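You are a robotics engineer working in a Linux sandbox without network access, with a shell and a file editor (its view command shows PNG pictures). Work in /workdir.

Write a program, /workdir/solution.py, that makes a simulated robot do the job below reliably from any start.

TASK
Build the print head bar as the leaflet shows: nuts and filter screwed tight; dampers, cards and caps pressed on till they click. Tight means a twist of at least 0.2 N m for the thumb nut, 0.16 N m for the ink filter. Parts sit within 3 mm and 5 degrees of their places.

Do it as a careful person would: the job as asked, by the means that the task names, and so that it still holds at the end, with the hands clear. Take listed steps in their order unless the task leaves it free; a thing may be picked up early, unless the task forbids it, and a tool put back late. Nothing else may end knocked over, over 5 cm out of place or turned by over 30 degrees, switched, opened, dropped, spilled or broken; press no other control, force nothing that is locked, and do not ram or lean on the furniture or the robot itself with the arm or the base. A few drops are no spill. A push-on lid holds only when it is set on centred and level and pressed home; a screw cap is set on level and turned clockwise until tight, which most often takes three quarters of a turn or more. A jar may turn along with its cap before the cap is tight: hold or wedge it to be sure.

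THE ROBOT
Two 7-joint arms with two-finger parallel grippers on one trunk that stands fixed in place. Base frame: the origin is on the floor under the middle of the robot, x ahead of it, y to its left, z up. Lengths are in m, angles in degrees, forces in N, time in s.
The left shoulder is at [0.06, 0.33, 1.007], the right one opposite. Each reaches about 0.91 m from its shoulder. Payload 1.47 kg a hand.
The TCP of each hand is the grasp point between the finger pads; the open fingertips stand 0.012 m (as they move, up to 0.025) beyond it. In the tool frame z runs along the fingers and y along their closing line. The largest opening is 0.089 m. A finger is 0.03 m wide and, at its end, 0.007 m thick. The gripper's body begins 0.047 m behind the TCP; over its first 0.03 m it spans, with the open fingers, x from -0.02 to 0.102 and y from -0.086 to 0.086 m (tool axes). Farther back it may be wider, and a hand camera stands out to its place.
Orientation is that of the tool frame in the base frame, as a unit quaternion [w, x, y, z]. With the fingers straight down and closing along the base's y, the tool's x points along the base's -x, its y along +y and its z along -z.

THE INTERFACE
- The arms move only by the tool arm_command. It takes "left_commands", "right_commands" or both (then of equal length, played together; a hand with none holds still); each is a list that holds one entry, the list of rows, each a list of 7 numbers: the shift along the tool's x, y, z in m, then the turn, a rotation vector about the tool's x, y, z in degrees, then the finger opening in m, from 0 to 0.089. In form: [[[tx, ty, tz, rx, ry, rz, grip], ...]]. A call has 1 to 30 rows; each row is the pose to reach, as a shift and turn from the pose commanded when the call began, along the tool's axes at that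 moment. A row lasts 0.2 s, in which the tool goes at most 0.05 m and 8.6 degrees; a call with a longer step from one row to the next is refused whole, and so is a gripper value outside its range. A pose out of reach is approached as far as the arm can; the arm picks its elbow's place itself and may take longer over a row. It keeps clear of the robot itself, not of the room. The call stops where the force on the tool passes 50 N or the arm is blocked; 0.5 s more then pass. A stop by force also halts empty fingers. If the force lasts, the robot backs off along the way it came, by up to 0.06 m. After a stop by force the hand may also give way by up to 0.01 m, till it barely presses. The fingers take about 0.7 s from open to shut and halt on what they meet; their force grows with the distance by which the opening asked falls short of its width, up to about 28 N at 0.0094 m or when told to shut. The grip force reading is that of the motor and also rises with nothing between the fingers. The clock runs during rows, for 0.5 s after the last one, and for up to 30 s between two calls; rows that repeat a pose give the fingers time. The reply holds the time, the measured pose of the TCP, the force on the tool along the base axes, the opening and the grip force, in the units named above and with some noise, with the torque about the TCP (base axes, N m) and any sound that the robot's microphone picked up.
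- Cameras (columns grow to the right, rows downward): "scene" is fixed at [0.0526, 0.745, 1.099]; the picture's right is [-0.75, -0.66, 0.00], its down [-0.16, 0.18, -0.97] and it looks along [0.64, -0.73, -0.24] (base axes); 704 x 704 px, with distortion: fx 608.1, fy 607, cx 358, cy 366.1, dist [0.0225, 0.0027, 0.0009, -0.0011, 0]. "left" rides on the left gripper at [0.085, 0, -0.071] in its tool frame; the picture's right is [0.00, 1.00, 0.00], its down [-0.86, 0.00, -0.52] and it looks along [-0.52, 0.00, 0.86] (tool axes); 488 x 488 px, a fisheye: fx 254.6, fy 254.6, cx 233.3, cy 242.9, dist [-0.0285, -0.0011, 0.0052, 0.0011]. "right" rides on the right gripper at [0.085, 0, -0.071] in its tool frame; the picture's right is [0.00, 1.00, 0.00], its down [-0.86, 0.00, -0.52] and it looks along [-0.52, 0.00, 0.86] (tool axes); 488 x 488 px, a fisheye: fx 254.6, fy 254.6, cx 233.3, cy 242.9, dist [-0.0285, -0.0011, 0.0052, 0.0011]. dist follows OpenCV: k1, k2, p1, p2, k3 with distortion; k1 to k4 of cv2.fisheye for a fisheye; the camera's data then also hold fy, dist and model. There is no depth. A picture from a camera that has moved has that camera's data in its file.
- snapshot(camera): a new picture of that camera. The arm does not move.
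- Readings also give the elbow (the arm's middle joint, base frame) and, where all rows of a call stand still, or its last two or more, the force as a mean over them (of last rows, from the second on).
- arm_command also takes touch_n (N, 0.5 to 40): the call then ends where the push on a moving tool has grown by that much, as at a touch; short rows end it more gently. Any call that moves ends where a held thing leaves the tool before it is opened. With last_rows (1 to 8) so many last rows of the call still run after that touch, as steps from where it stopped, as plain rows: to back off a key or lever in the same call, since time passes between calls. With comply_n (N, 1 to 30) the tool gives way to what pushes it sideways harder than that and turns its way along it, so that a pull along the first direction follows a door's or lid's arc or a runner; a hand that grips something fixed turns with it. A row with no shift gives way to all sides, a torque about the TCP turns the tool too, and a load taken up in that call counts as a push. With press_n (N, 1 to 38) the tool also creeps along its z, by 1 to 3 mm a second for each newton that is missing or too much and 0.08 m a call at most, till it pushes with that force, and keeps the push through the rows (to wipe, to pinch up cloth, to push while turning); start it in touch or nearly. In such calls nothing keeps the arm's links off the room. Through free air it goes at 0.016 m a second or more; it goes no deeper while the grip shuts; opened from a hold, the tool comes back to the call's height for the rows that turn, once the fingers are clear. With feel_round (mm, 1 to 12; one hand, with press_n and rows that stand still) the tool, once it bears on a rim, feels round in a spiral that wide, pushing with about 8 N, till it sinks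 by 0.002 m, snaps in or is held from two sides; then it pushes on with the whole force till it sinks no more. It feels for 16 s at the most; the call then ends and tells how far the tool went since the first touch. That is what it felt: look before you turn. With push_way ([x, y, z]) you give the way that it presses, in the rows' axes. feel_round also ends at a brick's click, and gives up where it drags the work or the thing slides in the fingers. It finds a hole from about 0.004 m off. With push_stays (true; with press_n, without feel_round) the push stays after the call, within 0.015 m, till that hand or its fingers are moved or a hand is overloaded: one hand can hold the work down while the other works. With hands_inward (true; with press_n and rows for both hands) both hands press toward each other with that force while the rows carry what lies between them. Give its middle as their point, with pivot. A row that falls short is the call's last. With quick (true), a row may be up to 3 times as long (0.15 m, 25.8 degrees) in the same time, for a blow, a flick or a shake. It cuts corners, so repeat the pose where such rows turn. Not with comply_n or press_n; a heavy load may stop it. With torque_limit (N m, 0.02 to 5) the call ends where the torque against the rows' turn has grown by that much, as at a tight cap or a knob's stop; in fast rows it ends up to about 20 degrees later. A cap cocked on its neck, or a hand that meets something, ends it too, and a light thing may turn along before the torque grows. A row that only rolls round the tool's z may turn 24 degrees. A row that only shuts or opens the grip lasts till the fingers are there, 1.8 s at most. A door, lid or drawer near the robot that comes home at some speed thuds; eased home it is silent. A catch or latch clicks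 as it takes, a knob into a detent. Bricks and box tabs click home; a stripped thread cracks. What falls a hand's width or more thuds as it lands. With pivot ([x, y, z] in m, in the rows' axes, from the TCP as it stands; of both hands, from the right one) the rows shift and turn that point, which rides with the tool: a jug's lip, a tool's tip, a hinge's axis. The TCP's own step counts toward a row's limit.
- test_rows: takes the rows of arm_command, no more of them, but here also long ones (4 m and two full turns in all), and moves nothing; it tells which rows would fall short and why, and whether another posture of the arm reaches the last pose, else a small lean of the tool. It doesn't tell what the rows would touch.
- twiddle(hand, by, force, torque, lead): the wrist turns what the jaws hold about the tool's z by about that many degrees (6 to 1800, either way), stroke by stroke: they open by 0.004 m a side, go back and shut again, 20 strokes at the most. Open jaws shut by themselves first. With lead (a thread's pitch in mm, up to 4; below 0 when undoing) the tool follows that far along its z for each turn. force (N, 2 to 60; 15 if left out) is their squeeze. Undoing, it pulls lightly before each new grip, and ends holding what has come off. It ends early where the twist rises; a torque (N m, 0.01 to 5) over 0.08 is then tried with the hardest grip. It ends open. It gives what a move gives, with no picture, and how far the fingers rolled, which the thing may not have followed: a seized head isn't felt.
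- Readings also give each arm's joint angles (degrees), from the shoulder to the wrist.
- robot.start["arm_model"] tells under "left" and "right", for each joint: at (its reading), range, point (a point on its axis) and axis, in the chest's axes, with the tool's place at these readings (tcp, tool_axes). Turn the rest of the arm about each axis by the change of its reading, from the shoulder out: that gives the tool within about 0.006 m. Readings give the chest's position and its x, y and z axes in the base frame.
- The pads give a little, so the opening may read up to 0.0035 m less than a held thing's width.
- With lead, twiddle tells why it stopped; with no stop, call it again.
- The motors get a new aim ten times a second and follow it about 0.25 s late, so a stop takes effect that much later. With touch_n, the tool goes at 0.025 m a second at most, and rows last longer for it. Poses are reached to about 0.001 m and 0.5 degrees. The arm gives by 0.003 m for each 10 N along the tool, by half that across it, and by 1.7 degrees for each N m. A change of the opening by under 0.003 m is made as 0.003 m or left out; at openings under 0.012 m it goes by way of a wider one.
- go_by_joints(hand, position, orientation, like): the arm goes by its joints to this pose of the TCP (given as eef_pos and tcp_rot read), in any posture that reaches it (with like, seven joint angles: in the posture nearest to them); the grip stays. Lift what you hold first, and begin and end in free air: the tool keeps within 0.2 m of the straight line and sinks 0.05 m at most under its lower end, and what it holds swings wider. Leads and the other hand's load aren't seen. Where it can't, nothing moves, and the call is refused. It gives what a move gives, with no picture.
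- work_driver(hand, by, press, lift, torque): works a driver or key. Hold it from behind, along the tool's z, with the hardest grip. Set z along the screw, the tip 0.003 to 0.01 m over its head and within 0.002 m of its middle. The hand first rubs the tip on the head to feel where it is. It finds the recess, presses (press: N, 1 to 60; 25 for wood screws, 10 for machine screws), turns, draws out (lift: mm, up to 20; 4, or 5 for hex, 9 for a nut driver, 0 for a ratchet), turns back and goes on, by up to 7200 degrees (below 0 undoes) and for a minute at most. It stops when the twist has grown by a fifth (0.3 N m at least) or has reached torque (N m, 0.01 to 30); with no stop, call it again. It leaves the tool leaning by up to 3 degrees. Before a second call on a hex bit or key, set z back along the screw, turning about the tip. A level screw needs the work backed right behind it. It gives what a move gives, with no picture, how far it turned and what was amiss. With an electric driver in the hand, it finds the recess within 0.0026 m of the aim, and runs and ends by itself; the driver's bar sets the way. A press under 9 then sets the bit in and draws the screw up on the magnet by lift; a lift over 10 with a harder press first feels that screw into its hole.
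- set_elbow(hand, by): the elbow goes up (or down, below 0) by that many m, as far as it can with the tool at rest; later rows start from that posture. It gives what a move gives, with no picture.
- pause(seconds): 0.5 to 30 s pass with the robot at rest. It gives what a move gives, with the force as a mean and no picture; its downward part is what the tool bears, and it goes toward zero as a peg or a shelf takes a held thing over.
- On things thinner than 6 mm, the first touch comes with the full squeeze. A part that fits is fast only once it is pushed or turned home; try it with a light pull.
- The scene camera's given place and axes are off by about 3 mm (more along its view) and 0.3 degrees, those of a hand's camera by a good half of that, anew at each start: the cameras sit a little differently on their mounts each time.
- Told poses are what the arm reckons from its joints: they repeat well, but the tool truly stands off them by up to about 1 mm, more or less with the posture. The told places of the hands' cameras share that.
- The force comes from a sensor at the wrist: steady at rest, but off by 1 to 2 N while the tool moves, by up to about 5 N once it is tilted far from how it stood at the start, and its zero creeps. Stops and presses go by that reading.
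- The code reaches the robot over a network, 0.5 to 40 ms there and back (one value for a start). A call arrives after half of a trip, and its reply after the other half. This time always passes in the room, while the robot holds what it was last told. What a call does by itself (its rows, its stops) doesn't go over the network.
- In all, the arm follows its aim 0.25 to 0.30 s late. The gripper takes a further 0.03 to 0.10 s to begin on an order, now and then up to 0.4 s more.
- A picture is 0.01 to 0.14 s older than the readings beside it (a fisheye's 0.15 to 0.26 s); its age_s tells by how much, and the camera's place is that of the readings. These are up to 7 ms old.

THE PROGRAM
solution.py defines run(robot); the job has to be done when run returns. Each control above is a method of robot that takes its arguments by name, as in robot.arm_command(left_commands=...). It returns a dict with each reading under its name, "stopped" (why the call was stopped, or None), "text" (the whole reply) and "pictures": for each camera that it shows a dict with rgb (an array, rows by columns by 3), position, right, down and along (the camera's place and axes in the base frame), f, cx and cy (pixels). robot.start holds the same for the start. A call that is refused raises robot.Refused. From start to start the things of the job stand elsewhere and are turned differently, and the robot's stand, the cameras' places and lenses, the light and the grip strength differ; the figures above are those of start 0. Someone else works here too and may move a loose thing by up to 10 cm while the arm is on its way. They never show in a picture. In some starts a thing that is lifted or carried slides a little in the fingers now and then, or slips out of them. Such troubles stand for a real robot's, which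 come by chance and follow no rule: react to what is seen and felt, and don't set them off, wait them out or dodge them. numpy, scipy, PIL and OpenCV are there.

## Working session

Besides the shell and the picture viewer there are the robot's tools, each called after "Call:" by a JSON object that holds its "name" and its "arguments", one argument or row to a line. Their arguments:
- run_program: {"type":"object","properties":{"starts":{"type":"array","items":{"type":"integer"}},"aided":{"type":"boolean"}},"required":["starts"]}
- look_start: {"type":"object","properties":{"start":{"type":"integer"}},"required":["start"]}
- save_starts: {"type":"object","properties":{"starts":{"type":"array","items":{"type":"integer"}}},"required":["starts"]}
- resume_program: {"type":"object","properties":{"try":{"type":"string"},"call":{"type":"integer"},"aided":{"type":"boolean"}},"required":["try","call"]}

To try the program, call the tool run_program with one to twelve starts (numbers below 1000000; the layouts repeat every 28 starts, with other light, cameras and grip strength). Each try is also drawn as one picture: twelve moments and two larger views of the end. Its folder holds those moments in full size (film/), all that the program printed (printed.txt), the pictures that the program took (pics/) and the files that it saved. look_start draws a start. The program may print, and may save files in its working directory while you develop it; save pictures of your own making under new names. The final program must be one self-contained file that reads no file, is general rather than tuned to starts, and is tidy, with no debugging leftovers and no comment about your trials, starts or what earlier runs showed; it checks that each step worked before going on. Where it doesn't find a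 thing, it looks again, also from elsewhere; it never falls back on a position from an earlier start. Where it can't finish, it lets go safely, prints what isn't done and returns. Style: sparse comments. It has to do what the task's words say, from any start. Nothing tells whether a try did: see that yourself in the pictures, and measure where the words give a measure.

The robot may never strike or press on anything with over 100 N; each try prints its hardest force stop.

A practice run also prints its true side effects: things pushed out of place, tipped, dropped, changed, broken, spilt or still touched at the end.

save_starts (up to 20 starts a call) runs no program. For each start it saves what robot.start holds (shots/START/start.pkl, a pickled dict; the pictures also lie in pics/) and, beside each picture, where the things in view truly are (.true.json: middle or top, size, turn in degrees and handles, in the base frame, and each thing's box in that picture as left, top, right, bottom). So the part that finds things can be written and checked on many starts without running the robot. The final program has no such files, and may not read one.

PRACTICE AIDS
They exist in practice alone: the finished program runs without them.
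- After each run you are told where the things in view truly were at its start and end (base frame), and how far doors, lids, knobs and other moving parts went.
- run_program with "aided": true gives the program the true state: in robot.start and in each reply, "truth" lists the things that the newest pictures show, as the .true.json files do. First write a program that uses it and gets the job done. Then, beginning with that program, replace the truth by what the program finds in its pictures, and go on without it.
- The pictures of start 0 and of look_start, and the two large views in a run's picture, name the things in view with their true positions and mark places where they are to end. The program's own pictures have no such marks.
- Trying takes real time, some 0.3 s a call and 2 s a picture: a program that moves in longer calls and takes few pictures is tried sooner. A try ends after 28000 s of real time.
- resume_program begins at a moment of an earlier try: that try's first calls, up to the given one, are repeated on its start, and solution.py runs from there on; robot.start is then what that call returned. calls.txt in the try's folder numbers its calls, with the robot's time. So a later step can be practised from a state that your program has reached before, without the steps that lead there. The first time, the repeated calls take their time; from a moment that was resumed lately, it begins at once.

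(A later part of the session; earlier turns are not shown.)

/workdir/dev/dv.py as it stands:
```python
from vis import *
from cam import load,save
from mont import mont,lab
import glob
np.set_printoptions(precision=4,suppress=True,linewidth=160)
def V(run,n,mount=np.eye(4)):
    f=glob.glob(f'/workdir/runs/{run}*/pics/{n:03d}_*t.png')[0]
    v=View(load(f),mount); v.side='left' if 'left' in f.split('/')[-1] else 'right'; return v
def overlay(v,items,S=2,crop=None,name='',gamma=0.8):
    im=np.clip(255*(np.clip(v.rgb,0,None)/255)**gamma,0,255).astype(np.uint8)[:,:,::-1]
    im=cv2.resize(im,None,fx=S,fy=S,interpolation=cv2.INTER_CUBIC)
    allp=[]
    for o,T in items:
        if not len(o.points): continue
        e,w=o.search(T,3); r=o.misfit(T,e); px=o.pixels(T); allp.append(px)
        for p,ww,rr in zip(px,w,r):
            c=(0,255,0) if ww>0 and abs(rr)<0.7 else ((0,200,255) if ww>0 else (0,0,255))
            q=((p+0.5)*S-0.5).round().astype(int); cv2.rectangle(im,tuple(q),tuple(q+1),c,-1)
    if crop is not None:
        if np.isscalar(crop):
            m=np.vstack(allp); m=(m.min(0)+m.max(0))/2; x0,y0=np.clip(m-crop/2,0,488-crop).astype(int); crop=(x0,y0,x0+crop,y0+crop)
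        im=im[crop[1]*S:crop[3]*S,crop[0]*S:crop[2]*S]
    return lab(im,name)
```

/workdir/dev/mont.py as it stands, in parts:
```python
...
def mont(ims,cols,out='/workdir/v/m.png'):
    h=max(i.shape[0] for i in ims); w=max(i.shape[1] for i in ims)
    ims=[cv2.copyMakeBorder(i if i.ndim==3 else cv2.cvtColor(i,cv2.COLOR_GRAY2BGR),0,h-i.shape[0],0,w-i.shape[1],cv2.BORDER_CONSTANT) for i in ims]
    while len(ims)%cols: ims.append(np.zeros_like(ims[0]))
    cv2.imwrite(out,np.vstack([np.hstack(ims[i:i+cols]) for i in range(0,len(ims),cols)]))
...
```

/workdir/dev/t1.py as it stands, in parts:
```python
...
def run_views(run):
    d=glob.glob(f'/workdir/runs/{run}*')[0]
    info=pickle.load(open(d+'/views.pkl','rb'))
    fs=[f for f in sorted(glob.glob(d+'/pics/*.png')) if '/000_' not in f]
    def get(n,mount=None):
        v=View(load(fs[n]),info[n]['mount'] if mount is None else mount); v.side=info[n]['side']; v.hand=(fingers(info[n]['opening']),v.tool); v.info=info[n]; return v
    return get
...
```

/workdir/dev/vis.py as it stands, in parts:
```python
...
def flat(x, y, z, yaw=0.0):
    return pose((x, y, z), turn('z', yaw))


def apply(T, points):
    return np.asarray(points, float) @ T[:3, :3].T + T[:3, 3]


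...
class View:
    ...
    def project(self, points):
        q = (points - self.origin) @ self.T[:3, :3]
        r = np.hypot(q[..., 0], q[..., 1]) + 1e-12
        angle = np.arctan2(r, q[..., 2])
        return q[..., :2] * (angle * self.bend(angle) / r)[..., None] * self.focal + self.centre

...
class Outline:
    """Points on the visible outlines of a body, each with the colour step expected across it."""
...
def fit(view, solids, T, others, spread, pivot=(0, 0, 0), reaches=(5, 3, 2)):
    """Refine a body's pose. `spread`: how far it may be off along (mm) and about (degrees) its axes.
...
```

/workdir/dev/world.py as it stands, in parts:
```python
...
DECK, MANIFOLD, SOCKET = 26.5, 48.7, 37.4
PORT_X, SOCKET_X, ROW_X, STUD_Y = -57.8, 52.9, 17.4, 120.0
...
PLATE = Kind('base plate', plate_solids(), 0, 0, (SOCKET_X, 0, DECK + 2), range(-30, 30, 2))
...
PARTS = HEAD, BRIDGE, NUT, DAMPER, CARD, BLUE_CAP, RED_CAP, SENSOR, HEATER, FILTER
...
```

```bash
cd /workdir/runs/013_start3; grep -v '^    \[' log.txt | cut -c1-330
```

```text
calibrated [0.67 0.65 1.94] [-0.1  0.1  0.1] [690.   -0.1 739.7] yaw -0.2 tilt 0.0 0.8575973535298377
  scan: blue cap [ 619.4 -366.1] -0 q0.89; ink filter [ 637.3 -254.7] 0 q0.88; red cap [ 656.5 -307.8] 0 q0.87; print head [696.8 209.1] 1 q0.86; ink heater [ 546.2 -227.4] 0 q0.82; level sensor [ 540.4 -283.4] -0 q0.74; ink damper [518.2 201.8] 0 q0.67; ink damper [534.1 296.2] 0 q0.67; ink damper [594.1 239.9] -0 q0.64; clamp 
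  scan: red cap [ 657.1 -309.4] -0 q0.86; blue cap [ 619.6 -367.1] -0 q0.85; driver card [ 730.2 -266.6] 20 q0.74; ink filter [ 636.5 -256.1] -0 q0.73; ink heater [ 546.7 -228.4] 0 q0.70; level sensor [ 540.7 -283.9] 0 q0.69; clamp bridge [578. -56.] 87 q0.63; driver card [ 746.6 -311.5] 20 q0.63
  scan: blue cap [ 620.5 -366.5] -0 q0.96; ink heater [ 548.  -228.5] 0 q0.95; level sensor [ 542.4 -283.7] 0 q0.82; ink filter [ 638.1 -255.9] 0 q0.77; red cap [ 657.9 -309.2] -0 q0.70; driver card [ 781.4 -401.2] 20 q0.69; clamp bridge [579.1 -56.5] 87 q0.58
calibrated [-0.49 -3.46  2.24] [0.1 0.3 0.2] [691.2  -0.4 740.1] yaw -0.1 tilt 0.0 0.8774999301601688
  scan: red cap [ 658.5 -309.7] 0 q0.91; blue cap [ 621.6 -364.8] 0 q0.90; ink filter [ 638.6 -255.9] -0 q0.90; ink heater [ 547.6 -228.2] 0 q0.84; print head [697.6 207.6] 1 q0.84; level sensor [ 542.3 -283.9] -0 q0.80; thumb nut [564.8 136.7] -0 q0.79; driver card [ 732.3 -266.2] 19 q0.74; clamp bridge [578.8 -56.1] 87 q0.64; 
  scan: print head [693.5 340.5] 1 q0.99; print head [697.  208.7] 1 q0.98; print head [695.3 274.7] 2 q0.97; print head [691.6 406.3] 2 q0.95; clamp bridge [578.3 -55.7] 87 q0.79; ink damper [759.2 359.4] -0 q0.76; thumb nut [563.9 138.2] 0 q0.72; ink damper [594.  240.2] 0 q0.70; ink damper [518.4 200.8] -0 q0.64; thumb nut [5
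  scan: print head [694.8 274.7] 1 q0.98; print head [693.3 340.4] 2 q0.97; print head [696.4 208.8] 2 q0.95; print head [691.7 406.3] 1 q0.89; ink damper [759.6 359.2] 0 q0.76; thumb nut [538.7 336.4] 0 q0.69; ink damper [518.9 201.8] -0 q0.68; ink damper [594.3 240.4] 0 q0.65; ink damper [534.3 295.9] -0 q0.65; clamp bridge [5
==== seat 0 print head t=54.1
  STATE 23
plan 0.7453616171236068 10 0 [692.4 208.7 793.2] yaw -178.5 tilt 10.0 1.5149021736310153 0.5274694921991365
  scan: print head [695.2 273.9] 0 q0.73; print head [696.9 208.4] 1 q0.63; ink damper [594.7 239.5] 0 q0.60
plan 1.1263741022265508 10 0 [692.9 208.3 793.2] yaw -179.0 tilt 10.0 1.046574383170792 0.5279603808994544
before closing [ 0.04  0.08 -0.  ] [-0.   0.   0.5] 0.5703750549665201 tool off [-0.33  0.11  0.05] [-0.3 -0.2 -0. ]
in hand [ 0.28  0.1  -0.  ] [-0.   0.  -0.2] 0.3863411452486665
held [ 0.02 -0.03 -0.02] [-0.   0.  -0.1] 0.3723061805574235
plate [-0.04 -0.11 -0.47] [-0. -0. -0.] 0.8337498647525684
off [1.09 0.2 ] [ 1.21 -0.24 -0.47] [-0.1 -0.  -0.1]
held [-0.   -0.02 -0.01] [-0.  0. -0.] 0.37770278835782684
plate [ 0.03 -0.12 -0.53] [-0. -0.  0.] 0.8400803335536429
off [-0.37  0.15] [-0.26 -0.2  -0.56] [-0.1 -0.   0. ]
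held [-0.01 -0.01 -0.  ] [-0.  0. -0.] 0.34162418696586344
plate [-0.32 -0.13 -0.26] [-0.  0. -0.] 0.8346928241164223
off [-0.21 -0.04] [0.05 0.28 0.1 ] [ 0.3 -0.3  0. ]
  STATE 40
height 0.08731333127076635
==== seat 1 print head t=81.2
  STATE 45
plan 0.0595600705244996 0 0 [695.2 273.9 793.6] yaw -179.7 tilt 0.0 0.30151071281001235 0.5626271292185029
  scan: ink damper [759.7 357.7] -0 q0.60; print head [693.5 339.6] 2 q0.53; print head [696.2 274.1] 3 q0.53
plan 0.9763051632371116 0 0 [696.2 274.1 793.6] yaw -177.5 tilt 0.0 2.525708384532002 0.5636249356670454
before closing [-0.68  0.41 -0.  ] [-0.  -0.  -0.7] 0.43686999158242856 tool off [ 0.34 -0.53 -0.12] [-0.  0.  0.]
in hand [-0.3   0.02 -0.  ] [-0.  -0.  -0.2] 0.44938931929109555
held [-0.36  0.08  0.01] [-0. -0. -0.] 0.2070880321839699
plate [-0.7  -0.03 -0.12] [-0. -0.  0.] 0.814428669849442
off [0.73 0.74] [ 0.7  -0.68 -0.93] [ 0.1  0.  -0. ]
held [-0.04  0.08  0.  ] [-0.  0. -0.] 0.16247144989466789
plate [-0.57  0.15 -0.2 ] [-0. -0.  0.] 0.8197292010012247
off [-0.16  0.09] [-0.19 -0.01  0.38] [0.1 0.  0. ]
  STATE 61
height 0.2178941676502788
==== seat 2 print head t=106.0
  STATE 66
plan 0.2 10 0 [689.5 339.4 793.2] yaw -178.1 tilt 10.0 1.9125847565335339 0.5121132298573156
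  scan: ink damper [759.6 359.1] -0 q0.80; print head [692.2 405.6] 1 q0.71; print head [694.  340.2] 1 q0.56
plan 1.2073946188448694 10 0 [690.  340.1 793.2] yaw -178.7 tilt 10.0 1.2730570156857106 0.5126463166596287
before closing [0.09 0.19 0.  ] [-0.  -0.  -0.3] 0.4196406124552671 tool off [-0.32 -0.1  -0.45] [-0.  -0.1 -0. ]
in hand [ 0.16  0.22 -0.  ] [-0.   0.  -0.3] 0.488585077908264
held [ 1.5  -0.03 -0.07] [0.  0.1 0. ] 0.2516607123704197
plate [-0.45 -0.11 -0.96] [-0. -0.  0.] 0.8851775177983222
off [2.02 0.81] [ 2.07 -0.77 -0.17] [ 0.   0.  -0.3]
held [-0.21 -0.04  0.01] [ 0.  -0.   0.1] 0.25515782791144503
plate [-0.17 -0.15 -0.44] [-0. -0.  0.] 0.8881016082303747
off [ 0.25 -0.61] [0.17 0.57 0.24] [-0.1  0.   0.2]
held [ 0.01 -0.   -0.  ] [ 0. -0.  0.] 0.25174602466372686
plate [-0.22 -0.26 -0.15] [-0. -0.  0.] 0.8979170355151934
off [-0.37  0.34] [-0.48 -0.37  0.32] [-0.   0.1  0.1]
  STATE 85
height 14.039862536797676
==== seat 3 print head t=131.3
  STATE 90
plan 0.0 0 0 [692.2 405.6 793.6] yaw -179.2 tilt 0.0 0.7864818319132808 0.5616816237629756
  scan: ink damper [759.3 359.5] 0 q0.70
SETBACK the print head is not where it was
==== seat 3 print head t=135.8
  STATE 93
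  scan: print head [691.8 404.3] 2 q0.94; ink damper [593.7 239.1] 0 q0.85; clamp bridge [577.  -56.2] 87 q0.81; ink damper [758.8 357.4] -0 q0.75; thumb nut [563.4 137.5] 0 q0.71; ink damper [518.2 200.2] -0 q0.63; ink damper [534.2 294.6] 0 q0.60; thumb nut [538.1 334.8] 0 q0.60
  scan: print head [692.  406.6] 1 q0.92; ink damper [759.6 359.5] 0 q0.76; thumb nut [538.9 336.7] 0 q0.69; ink damper [594.5 240.7] 0 q0.67; ink damper [519.5 202.2] -0 q0.65; clamp bridge [578.8 -54.2] 87 q0.63; ink damper [535.3 296.3] -0 q0.59
  scan: blue cap [ 619.5 -366.7] -0 q0.90; red cap [ 656.9 -309. ] 0 q0.89; ink filter [ 636.4 -255.8] 0 q0.76; driver card [ 730.1 -266.1] 20 q0.73; level sensor [ 540.6 -283.8] 0 q0.67; driver card [ 746.5 -310.7] 21 q0.65; clamp bridge [577.3 -55.8] 87 q0.64; ink heater [ 545.9 -227.9] 0 q0.60
  scan: ink heater [ 548.3 -228.6] -0 q0.96; blue cap [ 620.5 -366.2] -0 q0.94; level sensor [ 542.9 -283.7] 0 q0.85; ink filter [ 638.3 -256.1] 0 q0.75; red cap [ 658.  -309.1] 0 q0.72; driver card [ 780.6 -400.1] 21 q0.62; clamp bridge [579.4 -58. ] 87 q0.58
SETBACK no print head in sight
==== seat 3 print head t=153.6
  STATE 103
plan 0.0 0 0 [692.  406.6 793.6] yaw -178.8 tilt 0.0 1.2009688160270593 0.5616225819879934
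  scan: ink damper [760. 360.] 0 q0.66; print head [692.6 406.5] 1 q0.51
plan 0.0 0 0 [692.6 406.5 793.6] yaw -179.4 tilt 0.0 0.6470679135959884 0.5622537809320016
before closing [ 0.   -0.39 -0.  ] [-0.   0.   0.5] 0.40316944765518836 tool off [-0.23 -0.24  0.33] [-0.1 -0.2 -0.1]
in hand [ 0.2   0.37 -0.  ] [-0.  0. -0.] 0.3081660360113321
held [ 1.02 -0.06 -0.07] [ 0.   0.1 -0. ] 0.13985263865790135
plate [-0.91 -0.05 -0.43] [-0. -0.  0.] 0.7407526655096912
off [2.04 0.22] [ 2.16 -0.28 -0.7 ] [-0.1 -0.1  0.1]
held [ 1.17  0.04 -0.07] [-0.   0.1 -0. ] 0.16353218719056967
plate [-0.4  -0.13 -0.23] [-0. -0.  0.] 0.7303788683921127
off [ 0.69 -0.01] [ 0.91 -0.05  0.87] [-0.1 -0.3  0.1]
held [ 1.26 -0.03 -0.07] [-0.   0.1 -0. ] 0.13876804300829634
plate [-0.62 -0.25 -0.16] [-0. -0.  0.] 0.7662386915005295
off [0.86 0.5 ] [ 0.89 -0.31 -0.15] [ 0.2 -0.   0.1]
  STATE 122
height -2.10825424869876
==== seat 4 clamp bridge t=184.6
  STATE 127
plan 6.8280155054396685 5 0.003 [579.2 -63.1 785.7] yaw -92.8 tilt 5.0 87.17465482772462 0.4977982439096752
  scan: clamp bridge [576.5 -55.4] 87 q0.69
plan 6.8280155054396685 5 0.003 [576.2 -60.5 785.7] yaw -93.3 tilt 5.0 86.69488871793754 0.4960907678463923
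before closing [-0.37 -0.31 -0.  ] [ 0.  0. -0.] 0.7657170070600164 tool off [0.02 0.69 0.05] [0.  0.2 0.1]
in hand [-0.66 -0.63 -0.  ] [ 0.   0.  -0.2] 0.6488795861346379
held [-0.    0.02 -0.  ] [-0.  0.  0.] 0.013572457014414627
plate [0.57 0.96 0.16] [-0.   0.  -0.1] 0.8315292183907381
off [ 0.49 -0.68] [-0.79  0.42  0.05] [-0.1  0.1 -0.2]
held [ 0.01 -0.02  0.  ] [-0.  -0.  -0.1] 0.01628746453794035
plate [ 0.8   1.12 -0.14] [ 0.   0.  -0.1] 0.8231028801708129
off [0.12 0.32] [ 0.25  0.01 -0.54] [-0.1  0.1 -0.2]
held [ 0.    0.09 -0.  ] [-0.  0.  0.] 0.02751262000102234
plate [ 0.68  1.13 -0.1 ] [ 0.   0.  -0.1] 0.8272407518570222
off [-0.12  0.05] [ 0.24  0.06 -0.53] [ 0.2 -0.2 -0.1]
  STATE 146
height -2.099718828802999
==== seat 5 thumb nut t=215.1
  STATE 151
```

View /workdir/runs/013_start3/film.png

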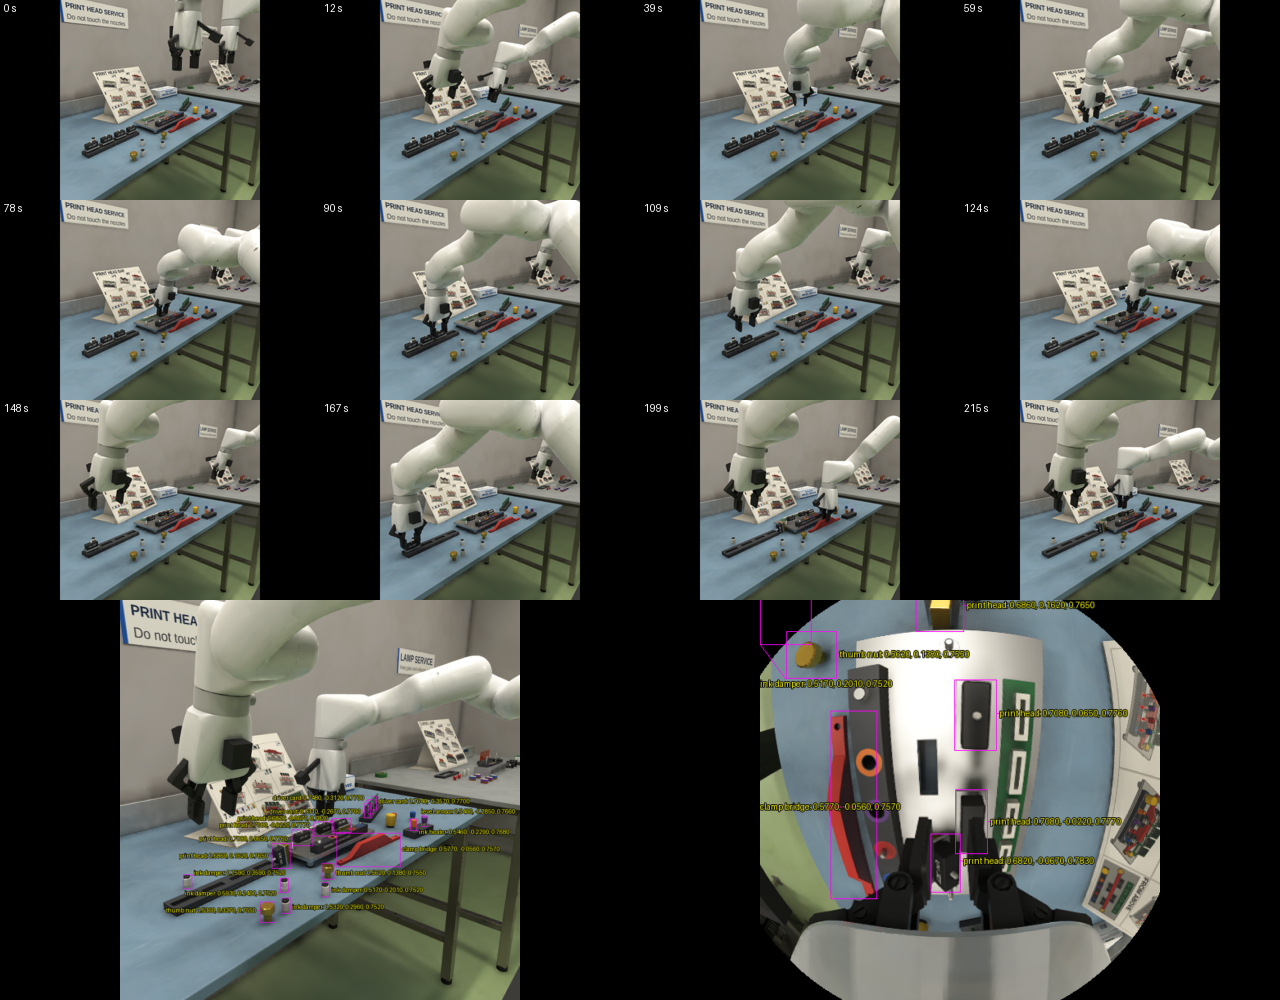

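```bash
cd /workdir/runs/013_start3; awk '/==== seat 0/,/==== seat 1/' log.txt | grep '^    \[' | grep -v picture| cut -c1-260; echo; awk '/==== seat 2/,/==== seat 3/' log.txt | grep '^    \[' | cut -c1-260 | tail -19; echo;  awk '/STATE 103/,/STATE 151/' log.txt | grep '^    \[' | grep -v picture | cut -c1-260 | sed -n '4,10p;18,24p'
```

```text
    [24] t=58.8 l p=[693.  208.1 839.3] F=[-0.3  0.1 -0.1] M=[-0.02, -0.06, 0.0] w=52.7 g=0.0 j=[ 22  35 -12  94   7  42   9]  
    [25] t=59.8 l p=[692.4 209.6 834.2] F=[-0.3 -0.1  0. ] M=[0.02, -0.06, 0.01] w=52.7 g=0.0 j=[ 21  35 -12  94   7  42   9]  
    [27] t=61.4 l p=[693.  208.  823.6] F=[-0.3  0.1 -0.2] M=[0.0, -0.06, -0.01] w=52.7 g=0.0 j=[ 21  36 -12  94   7  40   8]  
    [28] t=64.3 l p=[693.  208.3 792.9] F=[-0.4 -0.1 -0.1] M=[0.01, -0.07, 0.01] w=52.7 g=0.0 j=[ 20  40 -11  94   8  37   8]  
    [30] t=65.8 l p=[692.8 208.5 793.3] F=[-0.4  0.2  0.1] M=[-0.02, -0.07, 0.01] w=46.0 g=28.0 j=[ 20  39 -11  94   8  37   8]  
    [32] t=67.6 l p=[692.2 208.3 813.1] F=[-0.2 -0.1 -0.8] M=[0.03, -0.04, 0.0] w=46.0 g=27.4 j=[ 20  37 -11  94   7  40   8]  
    [33] t=68.8 l p=[692.5 208.1 856. ] F=[-0.3  0.1 -0.7] M=[-0.01, -0.05, 0.0] w=46.0 g=28.2 j=[ 21  34 -12  93   6  45   9]  
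    [34] t=70.8 l p=[704.1 -22.2 854.3] F=[-0.2 -0.2 -0.6] M=[0.02, -0.03, 0.0] w=46.0 g=27.7 j=[34 56 -9 54  3 62 29]  
    [35] t=72.4 l p=[704.7 -22.2 818.3] F=[-0.5 -0.1 -0.7] M=[0.02, -0.09, 0.01] w=46.0 g=28.0 j=[34 58 -9 55  3 58 29]  
    [37] t=73.4 l p=[703.6 -22.1 818.2] F=[-0.3  0.  -0.8] M=[0.01, -0.06, 0.02] w=46.0 g=28.3 j=[34 58 -9 56  3 57 29]  
    [39] t=74.4 l p=[703.9 -22.5 818. ] F=[-0.1  0.  -0.4] M=[0.0, -0.03, 0.02] w=46.0 g=27.7 j=[34 59 -9 55  3 59 29]  
    [41] t=78.5 l p=[704.7 -22.2 801.2] F=[-1.2  0.7  2.6] M=[0.01, -0.02, 0.0] w=46.0 g=28.0 j=[34 60 -9 56  3 56 29]  
    [43] t=79.4 l p=[703.9 -22.4 798.7] F=[-0.1  0.1 -0.2] M=[-0.01, -0.03, 0.01] w=51.2 g=0.1 j=[34 60 -9 57  3 55 29]  
    [44] t=81.2 l p=[703.5 -22.6 834.1] F=[-0.3  0.  -0.1] M=[0.0, -0.05, 0.01] w=51.2 g=0.0 j=[34 57 -9 56  3 59 29]  

    [72] t=114.7 l p=[689.7 340.1 793.4] F=[-0.4  0.1  0. ] M=[-0.01, -0.06, 0.0] w=53.2 g=0.0 j=[ 7 37 -9 99  9 35 -5]  
    [73] picture 26
    [74] t=116.2 l p=[689.8 340.3 793.7] F=[-0.8  0.2  2.4] M=[-0.01, -0.07, 0.0] w=46.0 g=27.9 j=[ 7 36 -9 99  9 35 -5]  
    [75] picture 27
    [76] t=117.9 l p=[689.7 340.  813. ] F=[-0.1  0.1 -0.7] M=[0.0, -0.02, 0.0] w=46.0 g=27.8 j=[ 7 34 -9 99  8 37 -5]  
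    [77] t=119.1 l p=[689.4 341.  858.9] F=[-0.3  0.1 -0.7] M=[0.0, -0.05, 0.0] w=46.0 g=28.1 j=[ 7 30 -9 97  7 43 -4]  
    [78] t=122.2 l p=[668.6 -67.4 858.3] F=[-0.2  0.1 -0.5] M=[0.0, -0.05, 0.0] w=46.0 g=27.4 j=[39 54 -8 57  0 61 35]  
    [79] t=123.7 l p=[669.3 -65.7 818.2] F=[-0.6  0.1 -0.6] M=[0.0, -0.09, 0.01] w=46.0 g=28.0 j=[39 56 -8 60  1 56 35]  
    [80] picture 28
    [81] t=124.7 l p=[667.9 -67.2 817.8] F=[-0.3  0.  -0.6] M=[0.01, -0.04, 0.01] w=46.0 g=27.8 j=[39 56 -8 60  0 56 35]  
    [82] picture 29
    [83] t=125.8 l p=[667.2 -66.2 817.6] F=[-0.5 -0.2 -0.7] M=[0.04, -0.08, 0.01] w=46.0 g=27.9 j=[39 56 -8 61  0 56 35]  
    [84] picture 30
    [85] t=126.8 l p=[667.8 -67.2 818.7] F=[-0.2 -0.1 -0.6] M=[0.02, -0.03, 0.01] w=46.0 g=28.1 j=[39 56 -8 60  1 56 35]  
    [86] t=128.6 l p=[668.  -66.8 815.6] F=[-0.1 -0.1 -0.2] M=[0.02, -0.07, 0.01] w=46.0 g=27.5 j=[39 56 -8 60  0 56 35] stopped in row 7 (left hand): the force on the tool changed by as much as was asked; the commanded pose now lies on the row's line, as far 
    [87] picture 31
    [88] t=129.6 l p=[667.8 -66.8 815.5] F=[-0.3  0.  -0.1] M=[0.01, -0.05, 0.01] w=51.2 g=0.0 j=[39 56 -8 60  0 56 35]  
    [89] t=131.3 l p=[667.6 -66.5 851.1] F=[-0.2 -0.1 -0.3] M=[0.01, -0.04, 0.01] w=51.2 g=0.1 j=[39 54 -8 58  0 60 35]  
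    [90] picture 32

    [108] t=162.8 l p=[692.7 406.6 824.7] F=[-0.5  0.   0.1] M=[0.0, -0.07, -0.01] w=52.7 g=0.0 j=[  1  42 -12  82   9  58 -11]  
    [109] t=165.8 l p=[692.5 406.6 793.2] F=[-0.4  0.  -0.2] M=[0.01, -0.07, 0.0] w=52.7 g=0.1 j=[  1  44 -11  83  10  54 -12]  
    [111] t=167.3 l p=[692.6 406.8 793.4] F=[-0.7 -0.4  0. ] M=[0.02, -0.05, 0.01] w=46.0 g=28.1 j=[  1  44 -11  83   9  54 -12]  
    [113] t=169.1 l p=[692.3 406.5 813.2] F=[-0.4  0.2 -0.7] M=[-0.03, -0.07, -0.01] w=46.0 g=27.6 j=[  1  42 -11  83   9  56 -11]  
    [114] t=170.2 l p=[691.8 406.6 857.5] F=[-0.4  0.  -0.6] M=[0.0, -0.06, -0.01] w=46.0 g=27.6 j=[  2  39 -12  81   8  61 -11]  
    [115] t=172.7 l p=[674.2  67.8 859.1] F=[-0.4  0.   0.2] M=[-0.03, -0.06, 0.0] w=0.0 g=22.2 j=[27 46 -6 68  4 66 21] stopped in row 9 (left hand): the held thing left the tool; the commanded pose is now the measured one stopped in row 9 (left hand): the he
    [116] t=174.6 l p=[673.6  21.8 818.4] F=[-0.3  0.2  0.1] M=[-0.03, -0.05, 0.0] w=0.0 g=21.8 j=[30 54 -5 62  4 65 25]  
    [129] t=188.7 l p=[579.5 400.9 960.1] F=[-0.5  0.1 -0.2] M=[-0.01, -0.09, 0.01] w=50.8 g=0.0 j=[  8   1 -17 122   4  42 -11]  
    [130] t=191.8 r p=[578.3 -62.5 839.6] F=[ 0.1 -0.1 -0.1] M=[-0.01, 0.02, 0.0] w=26.7 g=0.2 j=[ 19  28   8 102   1  48 -62]  
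    [131] t=193.0 r p=[580.1 -63.  826.2] F=[-0.2 -0.3  0. ] M=[0.03, -0.03, 0.0] w=26.7 g=0.1 j=[ 19  30   8 102   0  46 -62]  
    [133] t=195.5 r p=[575.2 -60.6 807.9] F=[-0.3 -0.1  0. ] M=[0.0, -0.04, 0.0] w=26.7 g=0.0 j=[ 19  30   8 104   0  43 -61]  
    [134] t=197.8 r p=[576.5 -60.5 785.6] F=[-0.2 -0.2  0.1] M=[0.02, -0.03, 0.0] w=26.7 g=0.1 j=[ 19  33   8 104   0  41 -61]  
    [136] t=199.0 r p=[576.6 -60.5 786. ] F=[0.  0.4 1.1] M=[-0.24, -0.04, 0.04] w=14.7 g=28.3 j=[ 19  33   8 103   0  41 -61]  
    [138] t=200.7 r p=[576.7 -60.3 805.9] F=[-0.1  0.  -0.2] M=[-0.02, -0.01, 0.01] w=0.0 g=22.6 j=[ 19  31   8 103   0  44 -61] stopped in row 6 (right hand): the held thing left the tool; the commanded pose is now the measured one stopped in row 6 (right han
```

```bash
cd /workdir/dev; cat > sh.py <<'E'
# sh.py RUN cols scale n[:tagindex] ... : pictures with the marked fits
from t1 import *
import sys
K={k.name:k for k in PARTS+(PLATE,)}
run,cols,S=sys.argv[1],int(sys.argv[2]),float(sys.argv[3]); G=run_views(run); ims=[]
crop=None
for a in sys.argv[4:]:
    if ',' in a: crop=tuple(map(int,a.split(','))); continue
    v=G(int(a.rstrip('-'))); items=[]
    for tag,kw in ([] if a.endswith('-') else v.info.get('marks',[])):
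        B=[(K[n].solids,T) for n,T in kw['things']]
        for i,b in enumerate(B): items.append((Outline(v,*b,[v.hand]+B[:i]+B[i+1:]),b[1]))
    s=int(np.ceil(S)); im=overlay(v,items,s,crop or (0,0,488,400),'',gamma=.65)
    ims.append(lab(cv2.resize(im,None,fx=S/s,fy=S/s,interpolation=cv2.INTER_AREA),f"{a} call {v.info['call']}"))
mont(ims,cols)
E
grep -n picture ../runs/013_start3/log.txt | awk '{print $2,$4}' | tr '\n' ' '; python3 sh.py 013 3 2 110,130,360,340 10 12 13 23 25 26 27 28 29
```

```text
[4] 0 [6] 1 [8] 2 [10] 3 [12] 4 [15] 5 [17] 6 [19] 7 [21] 8 [23] 9 [26] 10 [29] 11 [31] 12 [36] 13 [38] 14 [40] 15 [42] 16 [45] 17 [49] 18 [52] 19 [54] 20 [59] 21 [61] 22 [63] 23 [66] 24 [70] 25 [73] 26 [75] 27 [80] 28 [82] 29 [84] 30 [87] 31 [90] 32 [93] 33 [96] 34 [98] 35 [101] 36 [103] 37 [107] 38 [110] 39 [112] 40 [117] 41 [119] 42 [121] 43 [124] 44 [127] 45 [132] 46 [135] 47 [137] 48 [142] 49 [144] 50 [146] 51 [148] 52 [151] 53 
```

View /workdir/v/m.png

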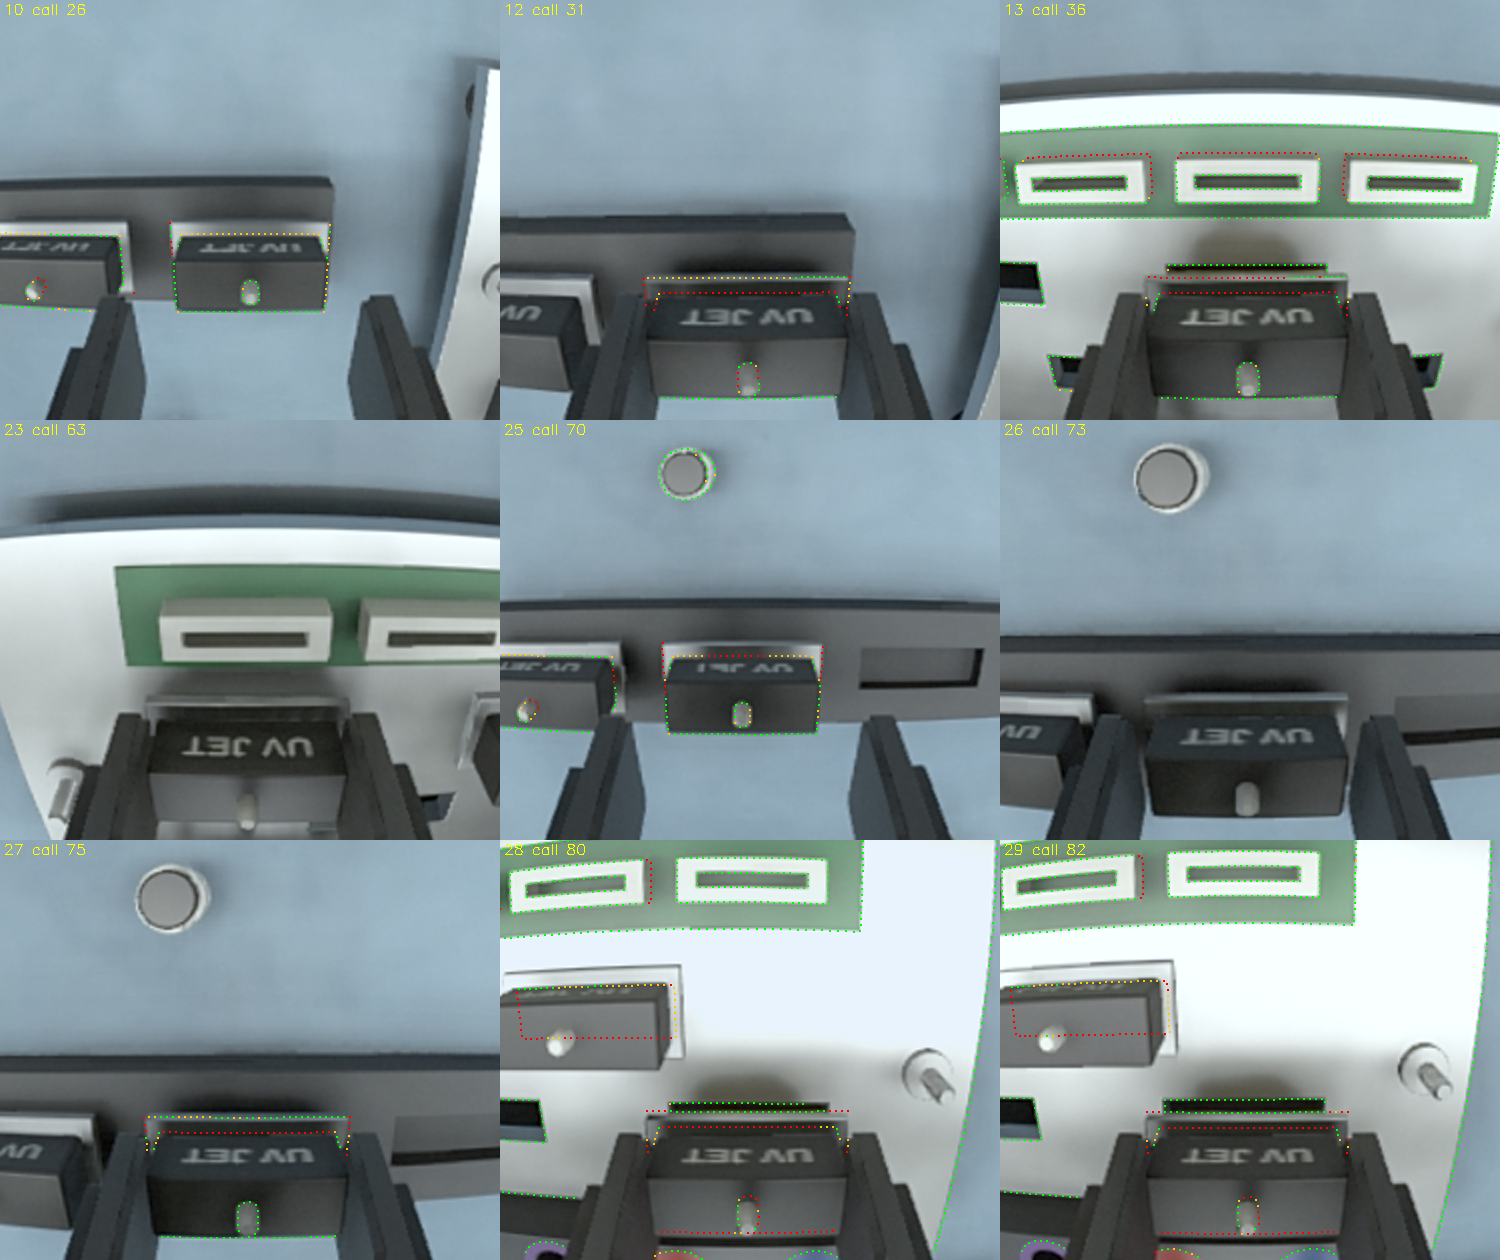

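```bash
cd /workdir/dev; cat > t4.py <<'E'
from t1 import *
import sys
G=run_views('013'); P0=flat(.6906,-.0003,.74,-.1)
def local(n):
    v=G(n); return v,fit(v,PLATE.solids,P0,[v.hand],(1,1,.5,0,0,.2))[0]
ims=[]
def crop(n,X,Y,rings,c=44,S=7):
    v,P=local(n); m=v.project(apply(P,np.array([X,Y,rings[0][0]+8])/1000)); x0,y0=(m-c/2).astype(int)
    im=overlay(v,[],S,(x0,y0,x0+c,y0+c),f'{n}',gamma=.9)
    for z,d in rings:
        a=np.arange(12)*np.pi/6; px=v.project(apply(P,np.c_[X+d/2*np.cos(a),Y+d/2*np.sin(a),0*a+z]/1000))
        for p in px: cv2.circle(im,tuple((((p+.5-(x0,y0))*S)-.5).round().astype(int)),1,(0,0,255),-1)
    ims.append(im)
st=[(DECK,14),(DECK+3.6,14),(DECK+18,5.5)]
for n in (28,13,49,1): crop(n,0,-120 if n!=49 else 120,st)
for n in (20,6,7,51): crop(n,0,120,st)
for n in (49,7,5,2): crop(n,PORT_X,85,[(MANIFOLD,9),(MANIFOLD+8,9)])
for n in (6,5,1,0): crop(n,PORT_X,-45,[(MANIFOLD,20.8),(MANIFOLD,5),(MANIFOLD+9,5)])
mont(ims,4)
E
python3 t4.py
```

```text
(no output)
```

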